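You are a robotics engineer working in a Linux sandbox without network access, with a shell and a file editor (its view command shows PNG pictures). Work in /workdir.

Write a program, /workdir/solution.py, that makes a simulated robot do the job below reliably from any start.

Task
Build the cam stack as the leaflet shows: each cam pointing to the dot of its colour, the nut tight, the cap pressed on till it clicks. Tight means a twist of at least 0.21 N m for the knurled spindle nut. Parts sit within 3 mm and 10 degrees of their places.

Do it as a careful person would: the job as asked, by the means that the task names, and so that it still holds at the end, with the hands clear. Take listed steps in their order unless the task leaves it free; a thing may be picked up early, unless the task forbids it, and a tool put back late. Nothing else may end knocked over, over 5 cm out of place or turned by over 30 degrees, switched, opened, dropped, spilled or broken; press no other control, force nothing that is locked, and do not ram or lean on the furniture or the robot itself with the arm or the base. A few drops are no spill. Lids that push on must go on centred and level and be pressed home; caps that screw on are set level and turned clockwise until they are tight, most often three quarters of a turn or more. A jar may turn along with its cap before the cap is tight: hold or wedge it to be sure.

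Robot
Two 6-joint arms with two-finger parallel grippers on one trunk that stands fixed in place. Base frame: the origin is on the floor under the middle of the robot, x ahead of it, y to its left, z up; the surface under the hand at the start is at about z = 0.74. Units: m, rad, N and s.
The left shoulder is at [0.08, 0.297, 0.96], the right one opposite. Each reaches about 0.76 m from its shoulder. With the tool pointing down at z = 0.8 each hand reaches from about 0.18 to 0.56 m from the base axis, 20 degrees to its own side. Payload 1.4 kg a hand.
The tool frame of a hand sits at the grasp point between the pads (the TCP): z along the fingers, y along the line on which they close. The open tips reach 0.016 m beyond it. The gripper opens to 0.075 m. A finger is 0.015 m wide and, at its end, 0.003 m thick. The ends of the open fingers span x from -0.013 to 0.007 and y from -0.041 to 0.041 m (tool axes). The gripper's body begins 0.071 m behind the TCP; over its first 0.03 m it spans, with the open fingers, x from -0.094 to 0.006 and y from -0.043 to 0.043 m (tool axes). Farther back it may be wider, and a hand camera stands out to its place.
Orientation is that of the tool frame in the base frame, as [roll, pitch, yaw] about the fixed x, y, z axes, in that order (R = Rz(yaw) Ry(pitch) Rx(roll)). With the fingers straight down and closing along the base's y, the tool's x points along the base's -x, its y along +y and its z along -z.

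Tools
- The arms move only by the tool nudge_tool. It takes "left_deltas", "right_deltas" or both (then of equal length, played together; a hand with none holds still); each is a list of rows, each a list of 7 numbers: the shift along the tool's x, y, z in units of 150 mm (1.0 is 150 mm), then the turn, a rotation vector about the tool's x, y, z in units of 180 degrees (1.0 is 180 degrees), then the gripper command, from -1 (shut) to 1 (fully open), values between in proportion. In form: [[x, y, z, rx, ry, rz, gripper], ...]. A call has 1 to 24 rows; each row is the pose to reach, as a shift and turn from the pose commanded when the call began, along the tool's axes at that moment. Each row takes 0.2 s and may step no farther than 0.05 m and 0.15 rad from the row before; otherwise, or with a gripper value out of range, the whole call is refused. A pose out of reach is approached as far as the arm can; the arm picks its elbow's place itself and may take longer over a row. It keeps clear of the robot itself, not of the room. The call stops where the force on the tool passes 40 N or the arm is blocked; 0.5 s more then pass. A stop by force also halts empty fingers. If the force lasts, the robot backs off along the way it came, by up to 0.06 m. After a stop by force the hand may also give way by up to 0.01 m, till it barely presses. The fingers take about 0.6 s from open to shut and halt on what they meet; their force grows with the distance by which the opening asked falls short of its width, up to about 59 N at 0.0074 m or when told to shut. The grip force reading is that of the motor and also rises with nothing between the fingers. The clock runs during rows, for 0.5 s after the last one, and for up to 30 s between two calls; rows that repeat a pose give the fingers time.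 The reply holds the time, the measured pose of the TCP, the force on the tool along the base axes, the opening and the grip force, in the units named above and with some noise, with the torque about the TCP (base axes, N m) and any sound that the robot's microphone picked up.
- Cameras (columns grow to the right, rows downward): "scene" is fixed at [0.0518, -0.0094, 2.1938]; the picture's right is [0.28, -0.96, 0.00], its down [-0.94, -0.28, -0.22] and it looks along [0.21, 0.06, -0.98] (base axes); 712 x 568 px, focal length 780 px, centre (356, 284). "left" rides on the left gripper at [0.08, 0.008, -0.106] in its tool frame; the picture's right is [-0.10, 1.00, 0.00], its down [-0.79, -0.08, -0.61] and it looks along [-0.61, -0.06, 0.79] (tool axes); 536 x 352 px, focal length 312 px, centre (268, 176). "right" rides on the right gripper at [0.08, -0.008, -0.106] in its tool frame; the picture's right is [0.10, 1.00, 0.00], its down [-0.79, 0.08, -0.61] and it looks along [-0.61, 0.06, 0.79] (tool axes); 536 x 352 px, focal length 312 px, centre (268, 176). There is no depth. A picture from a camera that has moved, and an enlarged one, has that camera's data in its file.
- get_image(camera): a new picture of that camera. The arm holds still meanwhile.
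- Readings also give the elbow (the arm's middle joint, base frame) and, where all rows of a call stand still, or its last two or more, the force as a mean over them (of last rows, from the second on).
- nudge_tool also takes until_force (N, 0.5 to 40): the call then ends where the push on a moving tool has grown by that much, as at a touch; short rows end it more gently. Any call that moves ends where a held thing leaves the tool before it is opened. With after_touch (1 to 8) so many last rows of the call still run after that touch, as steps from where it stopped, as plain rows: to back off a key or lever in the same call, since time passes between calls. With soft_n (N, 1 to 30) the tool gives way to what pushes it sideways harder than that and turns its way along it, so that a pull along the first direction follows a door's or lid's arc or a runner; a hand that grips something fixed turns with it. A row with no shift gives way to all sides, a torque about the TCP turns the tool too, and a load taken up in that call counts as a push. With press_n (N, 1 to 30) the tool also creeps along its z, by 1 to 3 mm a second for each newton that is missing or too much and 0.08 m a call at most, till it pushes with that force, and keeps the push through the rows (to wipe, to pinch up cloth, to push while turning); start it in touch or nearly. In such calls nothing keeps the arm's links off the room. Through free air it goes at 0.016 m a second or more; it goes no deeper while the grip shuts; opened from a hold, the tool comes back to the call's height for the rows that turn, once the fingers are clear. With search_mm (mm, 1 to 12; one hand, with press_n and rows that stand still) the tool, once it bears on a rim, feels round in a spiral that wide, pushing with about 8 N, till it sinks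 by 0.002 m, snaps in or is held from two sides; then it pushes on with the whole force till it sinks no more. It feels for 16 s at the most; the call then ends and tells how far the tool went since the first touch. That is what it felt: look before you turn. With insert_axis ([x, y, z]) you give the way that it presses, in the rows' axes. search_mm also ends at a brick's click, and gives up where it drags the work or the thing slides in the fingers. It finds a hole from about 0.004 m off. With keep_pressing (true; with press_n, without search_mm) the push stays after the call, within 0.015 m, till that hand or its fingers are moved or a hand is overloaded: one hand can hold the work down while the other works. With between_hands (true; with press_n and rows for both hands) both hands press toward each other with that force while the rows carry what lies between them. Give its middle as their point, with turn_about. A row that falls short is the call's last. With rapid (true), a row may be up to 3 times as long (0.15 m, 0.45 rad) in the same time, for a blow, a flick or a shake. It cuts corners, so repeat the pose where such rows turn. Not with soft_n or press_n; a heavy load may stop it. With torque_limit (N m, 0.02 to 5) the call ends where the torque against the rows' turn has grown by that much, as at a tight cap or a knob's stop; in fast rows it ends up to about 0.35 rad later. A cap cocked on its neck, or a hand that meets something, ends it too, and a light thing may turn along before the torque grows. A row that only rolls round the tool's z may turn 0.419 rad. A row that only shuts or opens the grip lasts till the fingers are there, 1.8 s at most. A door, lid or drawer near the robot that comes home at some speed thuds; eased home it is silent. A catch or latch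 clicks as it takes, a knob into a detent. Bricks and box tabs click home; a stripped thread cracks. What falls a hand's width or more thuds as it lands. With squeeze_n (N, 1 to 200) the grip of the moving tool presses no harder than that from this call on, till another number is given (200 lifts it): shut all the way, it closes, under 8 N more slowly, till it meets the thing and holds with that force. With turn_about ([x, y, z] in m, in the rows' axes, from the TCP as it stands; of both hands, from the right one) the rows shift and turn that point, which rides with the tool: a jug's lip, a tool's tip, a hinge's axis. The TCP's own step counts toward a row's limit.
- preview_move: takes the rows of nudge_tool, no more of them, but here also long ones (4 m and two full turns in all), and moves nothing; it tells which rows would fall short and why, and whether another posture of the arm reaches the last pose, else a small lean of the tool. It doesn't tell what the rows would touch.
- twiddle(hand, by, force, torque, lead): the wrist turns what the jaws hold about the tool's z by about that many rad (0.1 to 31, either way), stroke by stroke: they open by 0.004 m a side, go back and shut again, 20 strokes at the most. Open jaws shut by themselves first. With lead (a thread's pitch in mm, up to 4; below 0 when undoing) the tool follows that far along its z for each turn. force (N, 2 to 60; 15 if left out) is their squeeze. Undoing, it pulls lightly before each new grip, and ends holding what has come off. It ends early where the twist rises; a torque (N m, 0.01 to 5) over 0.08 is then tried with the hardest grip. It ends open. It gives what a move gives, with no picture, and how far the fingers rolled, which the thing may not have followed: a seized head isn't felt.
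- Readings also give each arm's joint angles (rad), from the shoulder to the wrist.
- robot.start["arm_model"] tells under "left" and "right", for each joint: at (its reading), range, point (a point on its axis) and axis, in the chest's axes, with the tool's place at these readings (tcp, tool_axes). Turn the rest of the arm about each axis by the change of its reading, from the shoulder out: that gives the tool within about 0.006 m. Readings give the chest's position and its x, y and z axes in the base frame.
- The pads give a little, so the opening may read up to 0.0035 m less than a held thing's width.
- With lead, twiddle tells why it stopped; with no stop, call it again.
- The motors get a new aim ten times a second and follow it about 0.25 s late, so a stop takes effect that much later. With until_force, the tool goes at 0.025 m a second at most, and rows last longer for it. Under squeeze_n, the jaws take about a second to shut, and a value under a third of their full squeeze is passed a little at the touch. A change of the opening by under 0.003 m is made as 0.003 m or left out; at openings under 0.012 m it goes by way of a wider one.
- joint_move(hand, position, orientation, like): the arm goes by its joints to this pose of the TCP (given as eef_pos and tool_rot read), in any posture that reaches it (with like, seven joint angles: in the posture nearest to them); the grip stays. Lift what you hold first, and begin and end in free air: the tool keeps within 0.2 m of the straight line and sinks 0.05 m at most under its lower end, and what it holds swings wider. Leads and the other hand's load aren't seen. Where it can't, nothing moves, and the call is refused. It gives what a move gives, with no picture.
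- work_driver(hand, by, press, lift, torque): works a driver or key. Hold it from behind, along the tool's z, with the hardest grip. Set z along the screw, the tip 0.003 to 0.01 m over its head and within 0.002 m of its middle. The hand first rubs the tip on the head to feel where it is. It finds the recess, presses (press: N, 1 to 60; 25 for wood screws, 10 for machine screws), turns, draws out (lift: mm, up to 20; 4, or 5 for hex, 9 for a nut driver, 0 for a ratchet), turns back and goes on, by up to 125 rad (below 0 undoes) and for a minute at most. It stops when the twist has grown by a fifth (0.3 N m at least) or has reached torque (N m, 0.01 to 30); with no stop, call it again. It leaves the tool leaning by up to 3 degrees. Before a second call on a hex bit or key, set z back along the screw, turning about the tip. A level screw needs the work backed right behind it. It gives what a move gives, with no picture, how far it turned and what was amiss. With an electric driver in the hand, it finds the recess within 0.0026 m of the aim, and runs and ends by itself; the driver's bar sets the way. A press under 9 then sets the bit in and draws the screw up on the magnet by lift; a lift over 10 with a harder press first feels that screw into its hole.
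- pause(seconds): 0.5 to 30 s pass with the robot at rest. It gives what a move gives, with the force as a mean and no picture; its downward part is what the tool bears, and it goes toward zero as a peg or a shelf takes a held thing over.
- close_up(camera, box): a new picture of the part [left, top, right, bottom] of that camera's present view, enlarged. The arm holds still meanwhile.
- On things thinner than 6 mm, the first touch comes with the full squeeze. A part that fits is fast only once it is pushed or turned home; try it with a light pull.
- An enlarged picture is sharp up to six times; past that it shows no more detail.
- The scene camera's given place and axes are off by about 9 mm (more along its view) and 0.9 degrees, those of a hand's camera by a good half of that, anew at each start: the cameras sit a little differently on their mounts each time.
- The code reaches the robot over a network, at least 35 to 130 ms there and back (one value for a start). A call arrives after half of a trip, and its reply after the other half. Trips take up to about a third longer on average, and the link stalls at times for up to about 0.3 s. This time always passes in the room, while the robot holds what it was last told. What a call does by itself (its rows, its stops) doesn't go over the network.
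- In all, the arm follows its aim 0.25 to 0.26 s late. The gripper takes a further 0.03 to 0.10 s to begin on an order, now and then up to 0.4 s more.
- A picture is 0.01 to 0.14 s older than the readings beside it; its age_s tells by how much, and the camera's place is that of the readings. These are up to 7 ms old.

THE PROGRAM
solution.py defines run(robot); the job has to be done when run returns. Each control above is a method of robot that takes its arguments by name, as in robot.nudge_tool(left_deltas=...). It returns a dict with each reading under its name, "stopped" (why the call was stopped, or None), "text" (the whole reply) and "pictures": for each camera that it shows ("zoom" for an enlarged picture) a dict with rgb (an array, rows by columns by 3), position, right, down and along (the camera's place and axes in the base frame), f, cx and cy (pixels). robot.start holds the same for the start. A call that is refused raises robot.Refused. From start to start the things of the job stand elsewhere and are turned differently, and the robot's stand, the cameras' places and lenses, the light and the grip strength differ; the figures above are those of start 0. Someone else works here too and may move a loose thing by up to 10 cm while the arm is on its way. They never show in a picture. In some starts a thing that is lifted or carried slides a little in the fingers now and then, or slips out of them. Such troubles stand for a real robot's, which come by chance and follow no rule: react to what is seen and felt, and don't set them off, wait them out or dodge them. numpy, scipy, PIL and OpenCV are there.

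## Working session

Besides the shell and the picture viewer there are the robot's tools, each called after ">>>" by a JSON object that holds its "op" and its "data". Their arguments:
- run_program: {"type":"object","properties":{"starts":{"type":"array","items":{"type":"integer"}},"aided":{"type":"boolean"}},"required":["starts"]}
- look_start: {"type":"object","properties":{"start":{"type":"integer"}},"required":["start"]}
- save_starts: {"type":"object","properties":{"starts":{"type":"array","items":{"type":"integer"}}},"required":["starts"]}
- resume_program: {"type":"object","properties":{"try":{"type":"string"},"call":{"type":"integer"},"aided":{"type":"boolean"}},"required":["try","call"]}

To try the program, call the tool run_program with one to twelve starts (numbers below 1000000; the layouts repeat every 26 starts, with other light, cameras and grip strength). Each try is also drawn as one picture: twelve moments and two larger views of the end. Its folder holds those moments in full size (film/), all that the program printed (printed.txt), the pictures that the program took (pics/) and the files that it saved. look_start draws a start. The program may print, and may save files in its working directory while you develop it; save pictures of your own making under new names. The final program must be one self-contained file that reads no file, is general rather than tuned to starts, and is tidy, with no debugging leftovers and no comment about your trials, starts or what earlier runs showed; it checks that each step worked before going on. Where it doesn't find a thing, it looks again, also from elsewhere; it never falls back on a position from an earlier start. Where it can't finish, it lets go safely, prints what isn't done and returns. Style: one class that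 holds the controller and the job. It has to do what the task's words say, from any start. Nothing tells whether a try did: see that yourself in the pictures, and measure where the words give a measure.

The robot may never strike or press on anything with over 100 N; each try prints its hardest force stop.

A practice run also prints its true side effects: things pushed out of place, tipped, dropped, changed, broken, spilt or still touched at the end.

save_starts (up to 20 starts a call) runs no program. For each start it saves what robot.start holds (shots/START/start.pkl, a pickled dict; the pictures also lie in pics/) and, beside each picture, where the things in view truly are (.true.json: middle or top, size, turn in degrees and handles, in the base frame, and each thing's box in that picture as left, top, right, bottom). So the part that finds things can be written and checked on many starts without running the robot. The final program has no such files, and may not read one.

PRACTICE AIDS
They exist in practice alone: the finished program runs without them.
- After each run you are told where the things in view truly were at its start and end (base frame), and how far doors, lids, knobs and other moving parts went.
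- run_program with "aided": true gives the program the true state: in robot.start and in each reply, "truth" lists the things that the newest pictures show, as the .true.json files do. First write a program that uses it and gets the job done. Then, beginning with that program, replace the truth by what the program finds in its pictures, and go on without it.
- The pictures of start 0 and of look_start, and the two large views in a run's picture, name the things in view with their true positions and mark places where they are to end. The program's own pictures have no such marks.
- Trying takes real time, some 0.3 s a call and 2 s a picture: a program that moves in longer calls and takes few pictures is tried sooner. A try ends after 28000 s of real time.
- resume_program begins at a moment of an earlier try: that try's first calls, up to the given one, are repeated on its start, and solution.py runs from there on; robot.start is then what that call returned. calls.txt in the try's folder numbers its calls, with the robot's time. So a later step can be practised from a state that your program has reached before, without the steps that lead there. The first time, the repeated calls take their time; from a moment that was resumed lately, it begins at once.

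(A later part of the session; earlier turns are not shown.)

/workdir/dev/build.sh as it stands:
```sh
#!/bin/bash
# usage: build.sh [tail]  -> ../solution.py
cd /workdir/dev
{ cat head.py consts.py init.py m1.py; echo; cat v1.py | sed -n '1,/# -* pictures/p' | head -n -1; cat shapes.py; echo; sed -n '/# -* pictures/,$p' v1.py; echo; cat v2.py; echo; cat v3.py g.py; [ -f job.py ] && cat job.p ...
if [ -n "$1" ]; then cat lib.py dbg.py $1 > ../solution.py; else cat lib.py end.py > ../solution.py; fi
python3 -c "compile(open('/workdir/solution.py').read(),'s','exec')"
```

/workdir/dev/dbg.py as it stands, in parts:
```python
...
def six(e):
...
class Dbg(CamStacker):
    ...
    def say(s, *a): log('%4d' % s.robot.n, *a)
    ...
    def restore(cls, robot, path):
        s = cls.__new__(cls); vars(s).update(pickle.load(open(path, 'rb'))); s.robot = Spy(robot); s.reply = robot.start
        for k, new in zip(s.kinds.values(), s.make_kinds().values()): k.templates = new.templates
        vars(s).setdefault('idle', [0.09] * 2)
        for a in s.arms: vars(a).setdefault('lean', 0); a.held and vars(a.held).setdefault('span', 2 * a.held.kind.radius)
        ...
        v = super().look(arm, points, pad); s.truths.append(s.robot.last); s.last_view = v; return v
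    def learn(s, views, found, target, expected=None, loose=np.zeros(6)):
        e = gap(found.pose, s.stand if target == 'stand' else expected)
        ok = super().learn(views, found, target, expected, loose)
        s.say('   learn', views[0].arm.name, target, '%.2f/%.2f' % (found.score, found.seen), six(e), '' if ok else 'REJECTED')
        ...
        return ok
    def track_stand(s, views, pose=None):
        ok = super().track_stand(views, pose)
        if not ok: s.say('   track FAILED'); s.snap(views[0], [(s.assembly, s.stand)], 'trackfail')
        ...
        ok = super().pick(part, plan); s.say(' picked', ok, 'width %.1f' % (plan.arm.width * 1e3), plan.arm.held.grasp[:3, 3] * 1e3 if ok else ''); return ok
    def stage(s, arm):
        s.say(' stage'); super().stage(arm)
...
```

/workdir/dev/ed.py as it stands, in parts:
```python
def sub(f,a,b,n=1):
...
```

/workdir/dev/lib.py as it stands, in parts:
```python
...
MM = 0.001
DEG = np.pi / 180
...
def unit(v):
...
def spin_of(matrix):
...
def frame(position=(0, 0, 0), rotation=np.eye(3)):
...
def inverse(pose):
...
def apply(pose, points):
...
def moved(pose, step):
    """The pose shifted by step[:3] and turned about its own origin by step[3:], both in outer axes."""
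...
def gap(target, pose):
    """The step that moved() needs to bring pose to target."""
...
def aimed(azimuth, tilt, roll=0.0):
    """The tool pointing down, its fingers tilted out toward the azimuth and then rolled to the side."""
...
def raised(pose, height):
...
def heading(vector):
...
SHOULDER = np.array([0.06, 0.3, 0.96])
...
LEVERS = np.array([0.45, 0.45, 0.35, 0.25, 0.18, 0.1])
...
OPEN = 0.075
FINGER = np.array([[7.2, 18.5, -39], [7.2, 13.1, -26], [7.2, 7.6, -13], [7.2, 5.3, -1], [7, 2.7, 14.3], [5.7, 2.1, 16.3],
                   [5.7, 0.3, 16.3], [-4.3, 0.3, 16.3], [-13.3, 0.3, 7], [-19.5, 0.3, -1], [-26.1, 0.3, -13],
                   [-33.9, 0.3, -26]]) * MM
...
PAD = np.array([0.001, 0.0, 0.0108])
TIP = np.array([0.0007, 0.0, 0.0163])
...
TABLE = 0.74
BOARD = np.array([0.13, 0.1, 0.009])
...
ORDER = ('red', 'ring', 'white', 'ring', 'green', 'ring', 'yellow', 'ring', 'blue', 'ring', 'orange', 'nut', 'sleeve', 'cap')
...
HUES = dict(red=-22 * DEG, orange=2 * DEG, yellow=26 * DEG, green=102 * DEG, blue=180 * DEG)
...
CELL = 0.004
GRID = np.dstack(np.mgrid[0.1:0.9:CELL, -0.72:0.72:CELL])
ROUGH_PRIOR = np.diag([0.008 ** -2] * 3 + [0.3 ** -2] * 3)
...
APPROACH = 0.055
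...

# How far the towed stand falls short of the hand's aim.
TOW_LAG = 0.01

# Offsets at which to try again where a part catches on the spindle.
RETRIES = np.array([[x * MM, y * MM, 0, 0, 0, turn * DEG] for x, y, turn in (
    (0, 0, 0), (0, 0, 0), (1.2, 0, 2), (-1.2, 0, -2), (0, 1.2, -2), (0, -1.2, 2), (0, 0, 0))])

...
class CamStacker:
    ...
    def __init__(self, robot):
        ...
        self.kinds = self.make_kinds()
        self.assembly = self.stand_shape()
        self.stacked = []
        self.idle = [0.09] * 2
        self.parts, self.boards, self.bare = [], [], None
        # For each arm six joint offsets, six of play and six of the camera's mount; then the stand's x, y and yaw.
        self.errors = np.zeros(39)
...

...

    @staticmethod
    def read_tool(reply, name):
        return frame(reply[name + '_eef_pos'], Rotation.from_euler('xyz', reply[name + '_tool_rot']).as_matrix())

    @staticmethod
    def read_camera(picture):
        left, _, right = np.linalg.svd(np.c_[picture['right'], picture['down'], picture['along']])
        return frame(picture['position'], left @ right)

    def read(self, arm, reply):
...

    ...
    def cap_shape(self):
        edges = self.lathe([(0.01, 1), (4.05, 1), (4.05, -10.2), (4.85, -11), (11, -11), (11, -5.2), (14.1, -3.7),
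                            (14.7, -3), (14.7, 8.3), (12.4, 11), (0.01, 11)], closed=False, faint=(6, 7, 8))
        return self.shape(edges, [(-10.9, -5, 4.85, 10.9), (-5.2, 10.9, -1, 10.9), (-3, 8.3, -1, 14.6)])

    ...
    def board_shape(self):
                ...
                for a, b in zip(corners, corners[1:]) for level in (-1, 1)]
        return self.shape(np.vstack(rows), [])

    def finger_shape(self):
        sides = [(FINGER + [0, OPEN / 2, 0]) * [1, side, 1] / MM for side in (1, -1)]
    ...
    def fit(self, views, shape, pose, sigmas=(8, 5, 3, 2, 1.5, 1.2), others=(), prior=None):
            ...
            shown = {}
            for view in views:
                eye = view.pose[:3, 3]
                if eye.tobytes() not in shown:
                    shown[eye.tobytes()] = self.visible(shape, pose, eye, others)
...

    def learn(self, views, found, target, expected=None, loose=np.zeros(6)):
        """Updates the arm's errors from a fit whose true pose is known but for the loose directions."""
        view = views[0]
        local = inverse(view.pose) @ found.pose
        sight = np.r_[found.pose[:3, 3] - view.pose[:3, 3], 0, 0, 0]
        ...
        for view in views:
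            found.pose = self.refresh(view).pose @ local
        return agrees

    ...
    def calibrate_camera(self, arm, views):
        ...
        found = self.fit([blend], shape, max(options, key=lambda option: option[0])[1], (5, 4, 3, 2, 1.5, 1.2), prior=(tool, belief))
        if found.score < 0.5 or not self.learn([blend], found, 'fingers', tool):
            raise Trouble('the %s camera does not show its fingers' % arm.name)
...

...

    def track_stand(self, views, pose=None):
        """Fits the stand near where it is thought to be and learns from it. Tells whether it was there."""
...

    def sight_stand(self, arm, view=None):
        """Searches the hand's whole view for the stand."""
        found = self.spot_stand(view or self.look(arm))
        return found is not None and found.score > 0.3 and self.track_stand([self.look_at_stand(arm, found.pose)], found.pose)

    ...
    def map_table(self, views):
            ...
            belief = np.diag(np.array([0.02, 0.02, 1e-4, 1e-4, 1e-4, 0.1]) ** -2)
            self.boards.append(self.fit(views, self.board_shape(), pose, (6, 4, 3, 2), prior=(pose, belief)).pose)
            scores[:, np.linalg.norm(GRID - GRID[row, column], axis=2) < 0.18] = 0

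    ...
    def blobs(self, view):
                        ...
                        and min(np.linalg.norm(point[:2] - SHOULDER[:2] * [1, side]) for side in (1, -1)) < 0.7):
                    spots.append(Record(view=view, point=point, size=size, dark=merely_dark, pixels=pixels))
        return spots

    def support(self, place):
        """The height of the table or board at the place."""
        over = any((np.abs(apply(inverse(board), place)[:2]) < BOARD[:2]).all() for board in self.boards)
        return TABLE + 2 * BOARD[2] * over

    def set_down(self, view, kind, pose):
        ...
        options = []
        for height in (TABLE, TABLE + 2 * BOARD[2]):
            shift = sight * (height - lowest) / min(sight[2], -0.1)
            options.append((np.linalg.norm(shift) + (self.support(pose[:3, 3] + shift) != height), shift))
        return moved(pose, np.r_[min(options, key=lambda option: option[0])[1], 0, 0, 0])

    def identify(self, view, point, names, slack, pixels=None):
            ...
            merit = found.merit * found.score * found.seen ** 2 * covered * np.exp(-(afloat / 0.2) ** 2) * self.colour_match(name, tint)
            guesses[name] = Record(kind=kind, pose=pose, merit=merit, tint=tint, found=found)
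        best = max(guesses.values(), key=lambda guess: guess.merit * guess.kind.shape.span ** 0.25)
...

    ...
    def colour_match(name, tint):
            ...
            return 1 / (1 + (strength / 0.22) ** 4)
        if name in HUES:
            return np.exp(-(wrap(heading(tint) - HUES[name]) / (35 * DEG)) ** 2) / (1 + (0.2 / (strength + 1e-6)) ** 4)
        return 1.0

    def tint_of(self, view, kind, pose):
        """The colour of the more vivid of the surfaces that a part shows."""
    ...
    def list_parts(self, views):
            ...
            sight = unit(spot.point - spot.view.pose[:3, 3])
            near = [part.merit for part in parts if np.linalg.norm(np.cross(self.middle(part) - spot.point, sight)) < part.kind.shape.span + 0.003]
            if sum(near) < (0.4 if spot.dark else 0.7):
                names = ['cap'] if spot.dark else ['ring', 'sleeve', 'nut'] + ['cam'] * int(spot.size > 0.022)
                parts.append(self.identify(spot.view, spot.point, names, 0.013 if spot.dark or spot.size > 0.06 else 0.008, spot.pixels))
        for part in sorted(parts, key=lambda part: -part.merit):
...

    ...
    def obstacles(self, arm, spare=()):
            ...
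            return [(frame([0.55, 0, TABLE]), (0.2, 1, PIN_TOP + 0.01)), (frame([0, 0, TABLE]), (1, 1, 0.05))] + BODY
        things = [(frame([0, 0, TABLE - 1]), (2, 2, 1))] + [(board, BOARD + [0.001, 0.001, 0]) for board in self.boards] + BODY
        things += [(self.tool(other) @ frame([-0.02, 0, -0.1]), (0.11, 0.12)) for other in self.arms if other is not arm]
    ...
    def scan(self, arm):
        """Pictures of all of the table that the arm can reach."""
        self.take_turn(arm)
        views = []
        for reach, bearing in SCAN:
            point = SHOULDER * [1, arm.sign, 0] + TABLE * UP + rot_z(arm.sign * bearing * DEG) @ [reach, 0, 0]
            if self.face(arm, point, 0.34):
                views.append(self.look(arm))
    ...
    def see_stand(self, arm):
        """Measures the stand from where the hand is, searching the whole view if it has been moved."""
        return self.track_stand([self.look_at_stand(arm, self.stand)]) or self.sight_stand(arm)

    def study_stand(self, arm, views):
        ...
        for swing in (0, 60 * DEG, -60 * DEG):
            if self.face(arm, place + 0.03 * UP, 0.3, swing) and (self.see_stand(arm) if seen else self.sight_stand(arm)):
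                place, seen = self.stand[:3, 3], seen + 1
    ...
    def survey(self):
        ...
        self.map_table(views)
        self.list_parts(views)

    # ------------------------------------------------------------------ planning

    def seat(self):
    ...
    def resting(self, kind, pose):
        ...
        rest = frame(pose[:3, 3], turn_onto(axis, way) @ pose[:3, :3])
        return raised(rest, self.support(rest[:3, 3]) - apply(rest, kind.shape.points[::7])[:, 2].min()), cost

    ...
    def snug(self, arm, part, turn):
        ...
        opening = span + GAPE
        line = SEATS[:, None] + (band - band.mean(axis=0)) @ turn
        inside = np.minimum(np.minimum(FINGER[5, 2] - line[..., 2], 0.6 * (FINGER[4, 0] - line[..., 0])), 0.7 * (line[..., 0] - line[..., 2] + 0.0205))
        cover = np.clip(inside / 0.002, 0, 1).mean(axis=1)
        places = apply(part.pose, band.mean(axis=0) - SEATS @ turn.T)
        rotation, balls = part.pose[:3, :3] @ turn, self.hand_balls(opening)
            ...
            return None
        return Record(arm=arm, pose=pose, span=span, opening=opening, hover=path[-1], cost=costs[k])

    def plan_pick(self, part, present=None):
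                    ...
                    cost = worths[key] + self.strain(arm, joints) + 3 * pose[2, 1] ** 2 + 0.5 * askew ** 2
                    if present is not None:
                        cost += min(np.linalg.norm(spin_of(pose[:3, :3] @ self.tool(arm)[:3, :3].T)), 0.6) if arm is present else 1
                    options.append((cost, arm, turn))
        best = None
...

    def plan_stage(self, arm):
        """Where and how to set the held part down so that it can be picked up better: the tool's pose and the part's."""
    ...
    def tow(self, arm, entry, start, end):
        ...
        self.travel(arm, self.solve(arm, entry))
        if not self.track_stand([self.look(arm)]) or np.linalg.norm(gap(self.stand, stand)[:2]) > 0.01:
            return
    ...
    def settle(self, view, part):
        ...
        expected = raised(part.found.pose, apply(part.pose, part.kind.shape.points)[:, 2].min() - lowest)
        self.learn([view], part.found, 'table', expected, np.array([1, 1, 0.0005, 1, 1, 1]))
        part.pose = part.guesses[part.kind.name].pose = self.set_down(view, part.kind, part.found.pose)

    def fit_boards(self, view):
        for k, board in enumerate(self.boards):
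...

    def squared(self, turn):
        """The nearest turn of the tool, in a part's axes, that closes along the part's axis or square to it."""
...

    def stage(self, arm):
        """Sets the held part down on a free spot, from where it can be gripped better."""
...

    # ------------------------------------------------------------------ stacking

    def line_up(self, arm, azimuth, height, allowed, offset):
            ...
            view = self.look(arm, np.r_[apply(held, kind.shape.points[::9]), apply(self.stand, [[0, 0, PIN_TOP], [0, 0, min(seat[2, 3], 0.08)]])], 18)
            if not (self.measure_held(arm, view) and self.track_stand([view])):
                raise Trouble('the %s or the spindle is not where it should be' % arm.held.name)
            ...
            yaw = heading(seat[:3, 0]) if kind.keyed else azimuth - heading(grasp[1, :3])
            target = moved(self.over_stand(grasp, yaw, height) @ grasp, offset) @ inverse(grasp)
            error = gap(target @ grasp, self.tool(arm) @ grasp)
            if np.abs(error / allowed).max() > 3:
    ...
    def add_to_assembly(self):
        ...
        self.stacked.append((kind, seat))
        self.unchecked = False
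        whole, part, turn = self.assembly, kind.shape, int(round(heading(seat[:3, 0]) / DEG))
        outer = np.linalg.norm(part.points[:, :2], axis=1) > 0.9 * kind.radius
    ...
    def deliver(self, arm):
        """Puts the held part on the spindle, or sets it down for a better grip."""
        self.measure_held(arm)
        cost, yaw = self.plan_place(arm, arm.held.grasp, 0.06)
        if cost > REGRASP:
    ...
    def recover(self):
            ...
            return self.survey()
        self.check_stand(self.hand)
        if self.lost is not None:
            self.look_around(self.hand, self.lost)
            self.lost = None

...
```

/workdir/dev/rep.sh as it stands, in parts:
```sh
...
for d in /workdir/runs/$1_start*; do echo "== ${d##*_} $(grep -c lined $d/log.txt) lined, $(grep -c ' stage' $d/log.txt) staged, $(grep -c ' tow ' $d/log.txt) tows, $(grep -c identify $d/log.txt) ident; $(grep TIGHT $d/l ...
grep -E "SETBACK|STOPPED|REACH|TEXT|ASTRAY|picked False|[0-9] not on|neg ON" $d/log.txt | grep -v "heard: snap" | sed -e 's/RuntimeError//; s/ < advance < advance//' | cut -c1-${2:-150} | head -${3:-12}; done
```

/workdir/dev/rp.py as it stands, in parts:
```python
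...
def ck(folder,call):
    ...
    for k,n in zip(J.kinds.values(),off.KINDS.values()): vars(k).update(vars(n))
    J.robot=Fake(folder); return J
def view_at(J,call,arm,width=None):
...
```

```bash
cd /workdir/dev; cp -r /workdir/dev /workdir/dev_bak_040 2>/dev/null; python3 - <<'E'
from ed import sub
# --- shapes
sub('shapes.py',"""[(0.01, 1), (4.05, 1), (4.05, -10.2), (4.85, -11), (11, -11), (11, -5.2), (14.1, -3.7),
                            (14.7, -3), (14.7, 8.3), (12.4, 11), (0.01, 11)]""","""[(0.01, 1), (4.05, 1), (4.05, -10.1), (4.8, -10.85), (10.85, -10.85), (10.85, -5.1), (13.9, -3.65),
                            (14.6, -2.95), (14.6, 8.2), (12.2, 10.85), (0.01, 10.85)]""")
sub('shapes.py',"[(-10.9, -5, 4.85, 10.9), (-5.2, 10.9, -1, 10.9), (-3, 8.3, -1, 14.6)]","[(-10.75, -5, 4.8, 10.75), (-5.1, 10.75, -1, 10.75), (-2.95, 8.2, -1, 14.5)]")
sub('shapes.py',"""        return self.shape(np.vstack(rows), [])

    def finger""","""        reach = np.abs(np.c_[np.cos(np.arange(360) * DEG), np.sin(np.arange(360) * DEG)] / BOARD[:2]).max(axis=1)
        return self.shape(np.vstack(rows), [(-BOARD[2] / MM, BOARD[2] / MM, -1, 1 / reach / MM)])

    def finger""")
sub('init.py',"self.assembly = self.stand_shape()","self.assembly, self.board = self.stand_shape(), self.board_shape()")
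sub('init.py',"self.parts, self.boards, self.bare = [], [], None","self.parts, self.boards, self.bare = [], [], None\n        self.surveys = self.moves = 0")
# --- single views
sub('v3.py',"""    def learn(self, views, found, target, expected=None, loose=np.zeros(6)):
        \"\"\"Updates the arm's errors from a fit whose true pose is known but for the loose directions.\"\"\"
        view = views[0]
""","""    def learn(self, view, found, target, expected=None, loose=np.zeros(6)):
        \"\"\"Updates the arm's errors from a fit whose true pose is known but for the loose directions.\"\"\"
""")
sub('v3.py',"""        for view in views:
            found.pose = self.refresh(view).pose @ local
""","""        found.pose = self.refresh(view).pose @ local
""")
sub('v3.py',"self.learn([blend], found","self.learn(blend, found")
s=open('v3.py').read()
a=s.index("    def track_stand("); b=s.index("    def sight_stand(")
s=s[:a]+'''    def track_stand(self, view, pose=None):
        """Fits the stand near where it is thought to be and learns from it. Tells whether it was there."""
        rates = self.sensitivity(view, self.stand[:3, 3], 'stand')
        belief = np.linalg.inv(4 * (rates @ self.doubt @ rates.T + np.diag(FIT_NOISE ** 2)))
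        pose, belief = (self.stand, belief) if pose is None else (pose, ROUGH_PRIOR)
        fits = []
        for shift in np.array([[0, 0], [1, 0], [-1, 0], [0, 1], [0, -1]]) * 0.003:
            guess = frame(pose[:3, 3] + view.pose[:3, :2] @ shift, pose[:3, :3])
            fits.append(self.fit([view], self.assembly, guess, (8, 5, 3, 2, 1.5, 1.2), self.screens(view.arm), (guess, belief)))
            if fits[-1].score > 0.55:
                break
        found = max(fits, key=lambda found: found.score)
        if found.score < 0.42:
            return False
        if self.learn(view, found, 'stand'):
            return True
        errors, doubt = self.errors.copy(), self.doubt.copy()
        self.errors[-3:] = *found.pose[:2, 3], heading(found.pose[:3, 0])
        self.forget([-3, -2, -1], [0.05, 0.05, 0.3])
        if self.learn(view, found, 'stand'):
            return True
        self.errors, self.doubt = errors, doubt
        return False

'''+s[b:]
open('v3.py','w').write(s)
sub('v3.py','''    def sight_stand(self, arm, view=None):
        """Searches the hand's whole view for the stand."""
        found = self.spot_stand(view or self.look(arm))
        return found is not None and found.score > 0.3 and self.track_stand([self.look_at_stand(arm, found.pose)], found.pose)''','''    def sight_stand(self, arm):
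        """Searches the hand's whole view for the stand."""
        found = self.spot_stand(self.look(arm))
        return found is not None and found.score > 0.3 and self.track_stand(self.look_at_stand(arm, found.pose), found.pose)''')
sub('v3.py',"self.fit(views, self.board_shape(), pose","self.fit(views, self.board, pose")
sub('g.py',"self.track_stand([self.look_at_stand(arm, self.stand)])","self.track_stand(self.look_at_stand(arm, self.stand))")
sub('job.py',"self.track_stand([self.look_at_stand(arm, self.stand)])","self.track_stand(self.look_at_stand(arm, self.stand))")
sub('job.py',"self.track_stand([self.look(arm)])","self.track_stand(self.look(arm))")
sub('job.py',"self.track_stand([view])","self.track_stand(view)")
sub('job.py',"self.learn([view], part.found","self.learn(view, part.found")
sub('dbg.py',"def learn(s, views, found, target, expected=None, loose=np.zeros(6)):\n","def learn(s, view, found, target, expected=None, loose=np.zeros(6)):\n        views = [view]\n")
sub('dbg.py',"super().learn(views,","super().learn(view,")
sub('dbg.py',"def track_stand(s, views, pose=None):\n        ok = super().track_stand(views, pose)","def track_stand(s, view, pose=None):\n        ok = super().track_stand(view, pose); views = [view]")
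# --- support
sub('v3.py','''    def support(self, place):
        """The height of the table or board at the place."""
        over = any((np.abs(apply(inverse(board), place)[:2]) < BOARD[:2]).all() for board in self.boards)
        return TABLE + 2 * BOARD[2] * over
''','''    def overhang(self, place):
        """How far the place lies outside the nearest board; below zero over one."""
        return min([(np.abs(apply(inverse(board), place)[:2]) - BOARD[:2]).max() for board in self.boards], default=1.0)
''')
sub('v3.py','''        for height in (TABLE, TABLE + 2 * BOARD[2]):''','''        for height, side in ((TABLE, -1), (TABLE + 2 * BOARD[2], 1)):''')
sub('v3.py',"(self.support(pose[:3, 3] + shift) != height), shift))","1.5 * max(side * (self.overhang(pose[:3, 3] + shift) - 0.004), 0), shift))")
sub('g.py',"raised(rest, self.support(rest[:3, 3]) - apply","raised(rest, TABLE - apply")
sub('v3.py',"""        return 1.0

    def tint_of""","""        return 1 - 0.25 / (1 + (strength / 0.11) ** 6)

    def tint_of""")
sub('v3.py',"guesses[name] = Record(kind=kind, pose=pose, merit=merit","guesses[name] = Record(kind=kind, pose=pose, merit=merit")
sub('v3.py',"""        if name in HUES:
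            return np.exp""","""        if name in HUES:
            return np.exp""")
sub('v3.py',"        return 1 - 0.25 / (1 + (strength / 0.11) ** 6)","        return 1.0 if name == 'cam' else 1 - 0.25 / (1 + (strength / 0.11) ** 6)")
sub('v3.py',"""                names = ['cap'] if spot.dark else ['ring', 'sleeve', 'nut'] + ['cam'] * int(spot.size > 0.022)
""","""                names = ['cap'] if spot.dark else ['ring', 'sleeve', 'nut'] + ['cam'] * int(spot.size > 0.022) + ['cap'] * spot.pale
""")
sub('v3.py',"dark=merely_dark, pixels=pixels))","dark=merely_dark, pixels=pixels,\n                                        pale=bool(vivid[pixels].mean() < 0.3)))")
sub('v3.py',"""            near = [part.merit for part in parts if np.linalg.norm(np.cross(self.middle(part) - spot.point, sight)) < part.kind.shape.span + 0.003]
            if sum(near) < (0.4 if spot.dark else 0.7):""","""            near = [part.merit for part in parts if np.linalg.norm(np.cross(self.middle(part) - spot.point, sight)) < part.kind.shape.span + 0.003]
            if sum(near) < (0.55 if spot.dark else 0.7):""")
# --- planning
sub('g.py',"BOARD + [0.001, 0.001, 0]","BOARD + [0.0025, 0.0025, 0]")
sub('g.py','''    @staticmethod
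    def slant(grasp):''','''    @staticmethod
    def cover(line):
        """The share of a line, given in tool axes, that lies well within the pads."""
        x, z = line[..., 0], line[..., 2]
        inside = np.minimum(np.minimum(FINGER[5, 2] - z, 0.6 * (FINGER[4, 0] - x)), 0.7 * (x - z + 0.0205))
        return np.clip(inside / 0.002, 0, 1).mean(axis=-1)

    @staticmethod
    def slant(grasp):''')
sub('g.py','''        line = SEATS[:, None] + (band - band.mean(axis=0)) @ turn
        inside = np.minimum(np.minimum(FINGER[5, 2] - line[..., 2], 0.6 * (FINGER[4, 0] - line[..., 0])), 0.7 * (line[..., 0] - line[..., 2] + 0.0205))
        cover = np.clip(inside / 0.002, 0, 1).mean(axis=1)
''','''        cover = self.cover(SEATS[:, None] + (band - band.mean(axis=0)) @ turn)
''')
sub('g.py','''        return Record(arm=arm, pose=pose, span=span, opening=opening, hover=path[-1], cost=costs[k])
''','''        sight = part.pose[:3, 3] + np.outer([0.012, 0.024, 0.036], unit(apply(pose, arm.mount[:3, 3]) - part.pose[:3, 3]))
        screened = np.clip(1 - self.distances(sight, [(board, BOARD) for board in self.boards]).min() / 0.012, 0, 1)
        return Record(arm=arm, pose=pose, span=span, opening=opening, hover=path[-1], cost=costs[k] + 0.8 * screened, slide=None)

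    def change(self, arm, rotation, present):
        """What it costs to leave the posture of the present arm, if there is one."""
        if present is None:
            return 0
        return min(np.linalg.norm(spin_of(rotation @ self.tool(arm)[:3, :3].T)), 0.6) if arm is present else 1
''')
sub('g.py','''                    if present is not None:
                        cost += min(np.linalg.norm(spin_of(pose[:3, :3] @ self.tool(arm)[:3, :3].T)), 0.6) if arm is present else 1
                    options.append((cost, arm, turn))''','''                    options.append((cost + self.change(arm, pose[:3, :3], present), arm, turn))''')
sub('g.py','''    def plan_stage(self, arm):''','''    def plan_nudge(self, part, present):
        """A way to slide a part that cannot be gripped into the open, with the shut fingertips in its hole or on its top."""
        centre, options = part.pose[:3, 3], []
        top = min(apply(part.pose, part.kind.shape.points)[:, 2].max(), centre[2] + part.kind.half / max(abs(part.pose[2, 2]), 0.1))
        near = np.abs(np.linalg.norm(GRID - centre[:2], axis=2) - NUDGE) < CELL
        for arm in self.arms:
            handy = np.abs(np.linalg.norm(GRID - SHOULDER[:2] * [1, arm.sign], axis=2) - 0.35)
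            slide = np.r_[GRID[near][(np.minimum(*self.free_spots(arm, [part])) - 0.2 * handy)[near].argmax()] - centre[:2], 0]
            things = self.obstacles(arm, [part])
            for azimuth, tilt in itertools.product(np.arange(0, 360, 20) * DEG, np.arange(0, 46, 15) * DEG):
                rotation = aimed(azimuth, tilt)
                pose = frame([*centre[:2], top - 0.005] - rotation @ TIP, rotation)
                end = frame(pose[:3, 3] + slide, rotation)
                path = [self.solve(arm, stop, 0.07) for stop in (self.backed(pose, APPROACH), pose, end, self.backed(end, APPROACH))]
                if all(joints is not None for joints in path):
                    room = min(self.clearance(arm, path, things[1:], 0).min(), self.clearance(arm, path[:1], things, 0.03)[0])
                    cost = self.strain(arm, path[1]) + 2 * tilt + 0.003 / max(room, 1e-4) + self.change(arm, rotation, present)
                    if room > 0.001:
                        options.append(Record(arm=arm, pose=pose, opening=0.03, hover=path[0], cost=cost, slide=slide))
        return min(options, key=lambda plan: plan.cost, default=None)

    def plan_stage(self, arm):''')
sub('g.py','''        """Pictures of all of the table that the arm can reach."""
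        self.take_turn(arm)
        views = []
''','''        """Pictures of all of the table that the arm can reach, from other sides at each survey."""
        self.take_turn(arm)
        arm.opening, views = OPEN if arm.held is None else arm.opening, []
''')
sub('g.py',"if self.face(arm, point, 0.34):","if self.face(arm, point, 0.34, (0, 40, -40)[self.surveys % 3] * DEG):")
sub('g.py',"(self.see_stand(arm) if seen else self.sight_stand(arm))","(self.see_stand(arm) if seen or self.surveys else self.sight_stand(arm))")
sub('g.py',"""        self.list_parts(views)

""","""        self.list_parts(views)
        self.surveys += 1

""")
# --- job
s=open('job.py').read()
a=s.index("    def fit_boards("); b=s.index("    def squared(")
s=s[:a]+'''    def fit_boards(self, view, place):
        """Corrects where the boards near the place are, from their edges in the view."""
        belief = np.diag(np.array([0.006, 0.006, 1e-4, 1e-4, 1e-4, 0.015]) ** -2)
        shifts = sorted(itertools.product(np.arange(-2, 3) * 0.01, repeat=2), key=np.linalg.norm)
        for k, board in enumerate(self.boards):
            for shift in shifts if self.distances(place, [(board, BOARD)]) < 0.06 else []:
                guess = board @ frame([*shift, 0])
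                found = self.fit([view], self.board, guess, (view.f / 32, view.f / 50, 5, 3, 2), prior=(guess, belief))
                if found.score > 0.5 and found.info[0, 0] + found.info[1, 1] > 0.0005 ** -2:
                    self.boards[k] = found.pose
                    break

    def inspect(self, arm, part):
        """Takes a near look at a listed part and lists what is really there."""
        view = self.look(arm)
        self.fit_boards(view, self.middle(part))
        self.parts = [other for other in self.parts if other is not part]
        seen = self.identify(view, self.middle(part), self.kinds, 0.02)
        if seen.merit > 0.42:
            self.settle(view, seen)
            self.note_part(seen)
            return seen
        self.look_around(arm, self.middle(part))
        return None

    def visit(self, part, swing=0.0):
        """Brings the camera of the nearer arm to the part. Returns that arm."""
        arm = self.arms[int(part.pose[1, 3] < 0)]
        self.take_turn(arm)
        self.face(arm, self.middle(part), 0.2, swing)
        return arm

    def wanted(self):
        """The listed part to take next; of like parts the one nearest to the stand."""
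        names = ORDER[len(self.stacked):]
        parts = [part for name, part in zip(names, self.allot()) if name == names[0] and part is not None]
        return min(parts, key=lambda part: np.linalg.norm(part.pose[:3, 3] - self.stand[:3, 3]), default=None)

    def hunt(self):
        """Looks for the next part among the doubtful entries of the list, and then all over the table."""
        for afresh in (False, True):
            if afresh:
                self.survey()
            allotted = self.allot()
            doubtful = [part for part in self.parts if not any(part is other for other in allotted)]
            for part in sorted(doubtful, key=lambda part: -part.merit)[:3]:
                if self.wanted() is None:
                    self.inspect(self.visit(part), part)
            if self.wanted() is not None:
                return self.wanted()
        raise Trouble('the %s is not to be seen' % ORDER[len(self.stacked)])

    def fetch(self):
        """Finds the next part and picks it up; one that the fingers cannot get at is first slid into the open."""
        arm, seen, misses = None, None, 0
        for attempt in range(10):
            part = self.wanted() or self.hunt()
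            present = arm if part is seen else None
            plan = self.plan_pick(part, present)
            if plan is None or misses >= 2:
                plan = self.plan_nudge(part, present) or plan
            if plan is None:
                arm = self.visit(part, (attempt % 3 - 1) * 45 * DEG)
            else:
                arm, away = plan.arm, np.linalg.norm((plan.hover - plan.arm.joints) * LEVERS)
                arm.opening = plan.opening
                self.take_turn(arm)
                self.travel(arm, plan.hover)
                if part is seen and away < 0.1:
                    if plan.slide is not None:
                        self.nudge(part, plan)
                    elif self.pick(part, plan):
                        return
                    misses = misses + 1 if plan.slide is None else 0
            seen = self.inspect(arm, part)
        raise Trouble('the %s could not be picked up' % ORDER[len(self.stacked)])

    def look_closely(self, arm, kind, pose):
        return self.look(arm, apply(pose, kind.shape.points[::9]), 22)

    def refit(self, view, kind, pose, prior=ROUGH_PRIOR):
        """Fits a part that is near the pose, and searches more widely if it does not fit well there."""
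        screens = [(self.board, board) for board in self.boards if apply(pose, kind.shape.points)[:, 2].min() < TABLE + BOARD[2]]
        found = self.fit([view], kind.shape, pose, (10, 7, 5, 3, 2, 1.5, 1.2), screens, (pose, prior))
        if found.score < 0.62:
            other = self.search(view, kind, apply(pose, kind.shape.middle), lying=view.arm.held is None)
            if other.score * other.merit > found.score + 0.05:
                return other
        return found

    def close_in(self, part, plan):
        """Goes halfway down to the part and measures it again. Tells whether it was there."""
        self.glide(plan.arm, self.backed(plan.pose, 0.022))
        view = self.look_closely(plan.arm, part.kind, part.pose)
        part.found = self.refit(view, part.kind, part.pose)
        if part.found.score > 0.35 and self.unchecked:
            part.pose = part.found.pose
        elif part.found.score > 0.35:
            self.settle(view, part)
        return part.found.score > 0.35

    def ease_to(self, arm, pose):
        """Brings the fingers exactly to a pose close above the table. Tells whether nothing stood in their way."""
        self.glide(arm, self.backed(pose, 0.005), 0.012)
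        if self.tool(arm)[2, 3] > pose[2, 3] + 0.012:
            return False
        self.trim(arm, self.backed(pose, 0.005), PAD, np.array([0.001, 0.001, 0.002, 0.03, 0.03, 0.04]), 2)
        return self.glide(arm, pose, 0.008)

    def nudge(self, part, plan):
        """Hooks the part with the shut fingertips and slides it along."""
        arm, place = plan.arm, part.pose[:3, 3]
        if self.close_in(part, plan):
            pose = frame(plan.pose[:3, 3] + part.pose[:3, 3] - place, plan.pose[:3, :3])
            self.set_grip(arm, 0)
            if self.ease_to(arm, pose):
                self.glide(arm, frame(pose[:3, 3] + plan.slide, pose[:3, :3]), 0.006)
                part.pose = frame(part.pose[:3, 3] + plan.slide, part.pose[:3, :3])
        self.draw_back(arm, [self.backed(self.tool(arm), APPROACH), self.backed(self.tool(arm), 0.03)])
        self.set_grip(arm, plan.opening)

    def pick(self, part, plan):
        """Goes down to the part, grips it and lifts it. Tells whether the hand holds it."""
        arm, kind, hover = plan.arm, part.kind, self.backed(plan.pose, APPROACH)
        plan = self.close_in(part, plan) and self.snug(arm, part, self.squared(part.pose[:3, :3].T @ self.tool(arm)[:3, :3]))
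        if plan and self.ease_to(arm, plan.pose):
            self.trim(arm, plan.pose, PAD, np.array([0.0012, 0.0012, 0.0008, 0.04, 0.04, 0.05]), 2)
            self.set_grip(arm, 0)
            if abs(arm.width + 0.001 - plan.span) < 0.005:
                return self.lift(arm, part, plan.span)
            self.set_grip(arm, plan.opening)
        self.draw_back(arm, [hover, self.backed(self.tool(arm), 0.03)])
        return False

    def lift(self, arm, part, span):
        """Lifts the gripped part, and puts it back if it hangs at the very edge of the pads. Tells whether it was kept."""
        tool, kind = self.tool(arm), part.kind
        grasp = inverse(tool) @ part.pose
        grasp[1, 3] = 0
        arm.held = held = Record(kind=kind, span=span, grasp=self.face_up(kind, grasp), name=ORDER[len(self.stacked)], tint=part.tint)
        self.parts = [other for other in self.parts if other is not part]
        self.rise(arm, APPROACH)
        if self.measure_held(arm) and not self.unchecked and self.fumbles < 2:
            if self.cover(apply(held.grasp, self.contact(kind, held.grasp[:3, :3].T)[0])) < 0.15:
                self.fumbles += 1
                self.put_down(arm, raised(tool, 0.002), part.pose)
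        return arm.held is not None

'''+s[b:]
a=s.index("    def stage("); b=s.index("    # ------------------------------------------------------------------ stacking")
s=s[:a]+'''    def put_down(self, arm, pose, rest):
        """Lowers the hand to the pose and leaves its part there, to come to rest as given."""
        self.glide(arm, raised(pose, 0.008), 0.015)
        self.glide(arm, raised(pose, -0.001), 0.005)
        part = Record(kind=arm.held.kind, pose=rest, merit=1.0, tint=arm.held.tint)
        self.let_go(arm)
        self.note_part(Record(**vars(part), guesses={part.kind.name: part}))
        self.draw_back(arm, [self.backed(self.tool(arm), APPROACH)])

    def stage(self, arm):
        """Sets the held part down on a free spot, from where it can be gripped better."""
        pose, rest = self.plan_stage(arm)
        self.travel(arm, self.solve(arm, raised(pose, APPROACH)))
        self.put_down(arm, pose, rest)

'''+s[b:]
open('job.py','w').write(s)
sub('init.py',"self.surveys = self.moves = 0","self.surveys = self.fumbles = 0")
sub('job.py',"""        self.unchecked = False
        whole, part""","""        self.unchecked, self.fumbles = False, 0
        whole, part""")
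sub('job.py',"""        self.measure_held(arm)
        cost, yaw""","""        cost, yaw""")
sub('job.py',"""        self.check_stand(self.hand)
        if self.lost is not None:""","""        self.check_stand(self.hand)
        if self.hand.held is not None:
            self.measure_held(self.hand)
        if self.lost is not None:""")
sub('job.py',"""            target = moved(self.over_stand(grasp, yaw, height) @ grasp, offset) @ inverse(grasp)
""","""            target = self.over_stand(grasp, yaw + offset[2], height)
            target[:2, 3] += target[:2, :2] @ offset[:2]
""")
sub('consts.py',"""# Offsets at which to try again where a part catches on the spindle.
RETRIES = np.array([[x * MM, y * MM, 0, 0, 0, turn * DEG] for x, y, turn in (
    (0, 0, 0), (0, 0, 0), (1.2, 0, 2), (-1.2, 0, -2), (0, 1.2, -2), (0, -1.2, 2), (0, 0, 0))])""","""# Where a part catches on the spindle: the shifts along the tool's x and y, and the turns, with which to try again.
RETRIES = np.array([(0, 0, 0), (0, 0, 0), (1.3, 0, 2), (-1.3, 0, -2), (0, 1.2, -2), (0, -1.2, 2), (2.6, 0, 0), (-2.6, 0, 0)]) * [MM, MM, DEG]""")
sub('consts.py',"""# How far the towed stand falls short of the hand's aim.
TOW_LAG = 0.01""","""# How far the towed stand falls short of the hand's aim, and how far a part is slid to get at it.
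TOW_LAG = 0.01
NUDGE = 0.035""")
sub('dbg.py',"vars(s).setdefault('idle', [0.09] * 2)","vars(s).setdefault('surveys', 1); vars(s).setdefault('fumbles', 0); s.board = s.board_shape()\n        for k, new in zip(s.kinds.values(), s.make_kinds().values()): vars(k).update(vars(new))")
sub('dbg.py',"        for k, new in zip(s.kinds.values(), s.make_kinds().values()): k.templates = new.templates\n","")
sub('dbg.py',"    def stage(s, arm):","""    def nudge(s, part, plan):
        s.say(' NUDGE', part.kind.name, plan.arm.name, 'cost %.1f tilt %.0f' % (plan.cost, np.arcsin(-plan.pose[2, 0]) / DEG), part.pose[:3, 3] * 1e3, plan.slide * 1e3); super().nudge(part, plan)
    def set_grip(s, arm, opening, **o):
        super().set_grip(arm, opening, **o)
        if opening == 0 and not s.unchecked: s.say('  shut %.1f' % (arm.width * 1e3), 'pad', apply(s.tool(arm), PAD) * 1e3, 'F', s.reply[arm.name + '_wrist_force'])
    def ease_to(s, arm, pose):
        ok = super().ease_to(arm, pose); s.say('  eased' if ok else '  BLOCKED', six(gap(s.tool(arm), pose))); return ok
    def lift(s, arm, part, span):
        s.say('  gripped', (inverse(s.tool(arm)) @ part.pose)[:3, 3] * 1e3); ok = super().lift(arm, part, span)
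        if not ok: s.say('PUT BACK')
        return ok
    def hunt(s):
        s.say('HUNT', ORDER[len(s.stacked)]); return super().hunt()
    def survey(s):
        if s.surveys: s.say('SURVEY')
        super().survey()
    def stage(s, arm):""")
sub('rp.py',"J.robot=Fake(folder); return J","J.robot=Fake(folder); J.board=J.board_shape(); vars(J).setdefault('surveys',1); vars(J).setdefault('fumbles',0); return J")
sub('rep.sh',"ASTRAY|picked False|","ASTRAY|picked False|NUDGE|BLOCKED|PUT BACK|HUNT|SURVEY|track FAILED|")
E
./build.sh s2.py; grep -n "support(" lib.py
cat > o17.py <<'E'
from rp import *
ims=[]
for folder,call,arm,w in [('040_start11',610,'left',.048),('040_start1',126,'left',.048),('040_start12',219,'right',.036),('040_start12',231,'right',.036),('040_start18',131,'left',.048),('040_start2',298,'right',.036),('040_start4',128,'left',.075),('040_start10',130,'left',.021),('040_start11',2145,'right',.042)]:
    J=ck(folder,call); v=view_at(J,call,arm,w); part=J.wanted(); t=time.time()
    J.look=lambda arm:v; J.look_around=lambda *a:None
    seen=J.inspect(v.arm,part); t1=time.time()
    items=[(J.board,b) for b in J.boards]
    if seen:
        plan=J.plan_pick(seen); t2=time.time(); n=J.plan_nudge(seen,None); items.append((seen.kind.shape,seen.found.pose))
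        print(folder,call,seen.kind.name,'%.2f'%seen.merit,seen.pose[:3,3],plan and '%.1f'%plan.cost,n and ('%.1f'%n.cost,n.slide,n.pose[2,0].round(2)),'%.1f %.1f %.1f'%(t1-t,t2-t1,time.time()-t2))
    else: print(folder,call,None)
    ims.append(draw(J,v,items,gamma=.6))
show(ims)
E
python3 o17.py
```

```text
040_start11 610 cam 0.67 [0.4831 0.2467 0.745 ] None ('0.3', array([-0.0351, -0.0147,  0.    ]), np.float64(0.0)) 1.5 0.9 0.6
040_start1 126 cam 0.56 [0.4527 0.0969 0.7448] None None 1.5 2.6 0.5
040_start12 219 ring 0.70 [ 0.4048 -0.3952  0.7626] 1.5 ('0.8', array([-0.0208, -0.0328,  0.    ]), np.float64(0.0)) 1.5 2.2 0.5
040_start12 231 ring 0.71 [ 0.4077 -0.3917  0.7628] 1.5 ('0.8', array([-0.0197, -0.0323,  0.    ]), np.float64(0.0)) 1.5 2.2 0.5
040_start18 131 cam 0.68 [0.4735 0.1781 0.7625] 0.8 ('0.9', array([-0.0375, -0.0101,  0.    ]), np.float64(0.0)) 1.5 0.1 0.5
040_start2 298 None
040_start4 128 cam 0.65 [0.3262 0.102  0.7446] None None 1.3 6.0 0.6
040_start10 130 cam 0.57 [0.396  0.1216 0.7571] 7.1 None 1.5 0.2 0.6
040_start11 2145 None
```

View /tmp/a.png

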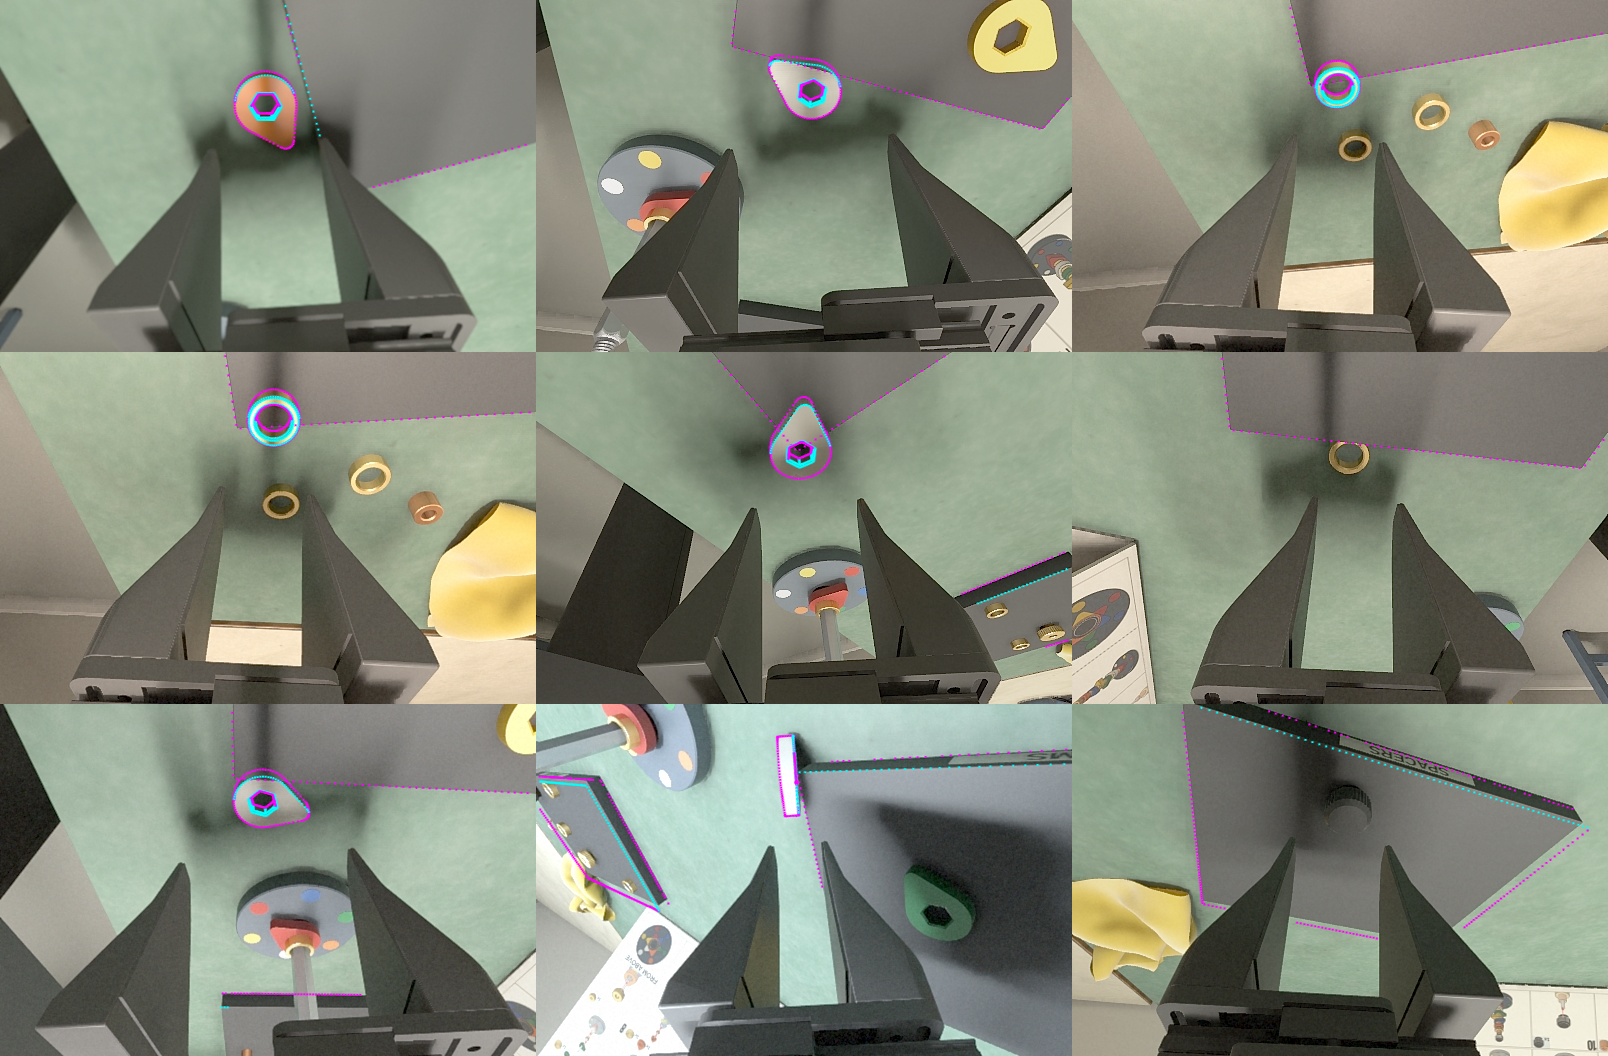

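```bash
cd /workdir/dev; cat > o19.py <<'E'
from rp import *
for folder,call,arm,w in [('040_start2',298,'right',.036),('040_start11',2145,'right',.042)]:
    J=ck(folder,call); v=view_at(J,call,arm,w); part=J.wanted(); J.fit_boards(v,J.middle(part))
    p=J.identify(v,J.middle(part),J.kinds,0.02); print(J.middle(part),J.project(v,J.middle(part)),{n:(round(g.merit,2),round(g.found.score,2),round(g.found.seen,2),g.tint.round(2)) for n,g in p.guesses.items()})
for folder,call,arm,w in [('040_start1',126,'left',.048),('040_start4',128,'left',.075),('040_start10',130,'left',.021)]:
    J=ck(folder,call); v=view_at(J,call,arm,w); part=J.wanted(); J.look=lambda arm:v; seen=J.inspect(v.arm,part)
    c=J.clearance; out=[]
    def cl(arm,path,things,*a):
        r=c(arm,path,things,*a)
        if len(path)==4: out.append((r.min(),arm.name,r,np.argmin([c(arm,path,[t],*a).min() for t in things]),J.tool(arm,path[2])[:3,3]-J.tool(arm,path[1])[:3,3]))
        return r
    J.clearance=cl; J.plan_nudge(seen,None); print(folder,len(out),J.stand[:2,3],J.tool(J.arms[1])[:3,3],*sorted(out,key=lambda o:-o[0])[:3],sep='\n   ')
E
python3 o19.py
```

```text
[ 0.4129 -0.3585  0.7667] [ 634.2632 -505.2906] {'cam': (np.float64(0.0), 0.0, 0.0, array([0.07, 0.  ])), 'ring': (np.float64(0.0), 0.0, 0.0, array([0.07, 0.  ])), 'sleeve': (np.float64(0.0), 0.0, 0.0, array([0.07, 0.  ])), 'nut': (np.float64(0.0), 0.0, 0.0, array([0.07, 0.  ])), 'cap': (np.float64(0.0), 0.0, 0.0, array([0.07, 0.  ]))}
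[ 0.4408 -0.3019  0.7694] [283.5494  89.2535] {'cam': (np.float64(0.21), np.float64(0.27), np.float64(1.0), array([0.09, 0.01])), 'ring': (np.float64(0.32), np.float64(0.47), np.float64(1.0), array([0.1 , 0.09])), 'sleeve': (np.float64(0.3), np.float64(0.39), np.float64(1.0), array([0.09, 0.01])), 'nut': (np.float64(0.21), np.float64(0.36), np.float64(1.0), array([0.1, 0. ])), 'cap': (np.float64(0.36), np.float64(0.44), np.float64(1.0), array([0.09, 0.01]))}
040_start1
   56
   [ 0.3643 -0.0097]
   [ 0.3345 -0.0337  0.9184]
   (np.float64(-0.003276239185505545), 'left', array([ 0.0332, -0.0033, -0.0033,  0.0145]), np.int64(1), array([-0.0087, -0.0369,  0.    ]))
   (np.float64(-0.0037800972567957752), 'left', array([ 0.0332, -0.0038, -0.0033,  0.0086]), np.int64(1), array([-0.0087, -0.0369,  0.    ]))
   (np.float64(-0.005482132134203059), 'left', array([ 0.0311, -0.0038, -0.0033, -0.0055]), np.int64(6), array([-0.0087, -0.0369,  0.    ]))
040_start4
   79
   [ 0.3631 -0.0158]
   [ 0.3298 -0.0444  0.9193]
   (np.float64(-0.0014778177400573294), 'left', array([ 0.0192, -0.0015,  0.0165, -0.001 ]), np.int64(1), array([-0.0142, -0.03  ,  0.    ]))
   (np.float64(-0.0029690068076389797), 'left', array([ 0.023 , -0.003 ,  0.0048,  0.0011]), np.int64(1), array([-0.0142, -0.03  , -0.    ]))
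   (np.float64(-0.003482110270240788), 'left', array([ 0.0208, -0.0035, -0.0035,  0.0012]), np.int64(1), array([-0.0142, -0.03  ,  0.    ]))
040_start10
   61
   [ 0.3656 -0.0115]
   [ 0.3408 -0.0428  0.9161]
   (np.float64(0.0007445035935264666), 'left', array([0.023 , 0.0007, 0.0082, 0.0133]), np.int64(1), array([-0.036 , -0.0136, -0.    ]))
   (np.float64(-0.00040217100490893415), 'left', array([ 0.0076,  0.0016,  0.0039, -0.0004]), np.int64(6), array([-0.036 , -0.0136, -0.    ]))
   (np.float64(-0.0007231434093402645), 'left', array([ 0.0332, -0.0007,  0.0154,  0.0179]), np.int64(1), array([-0.036 , -0.0136,  0.    ]))
```

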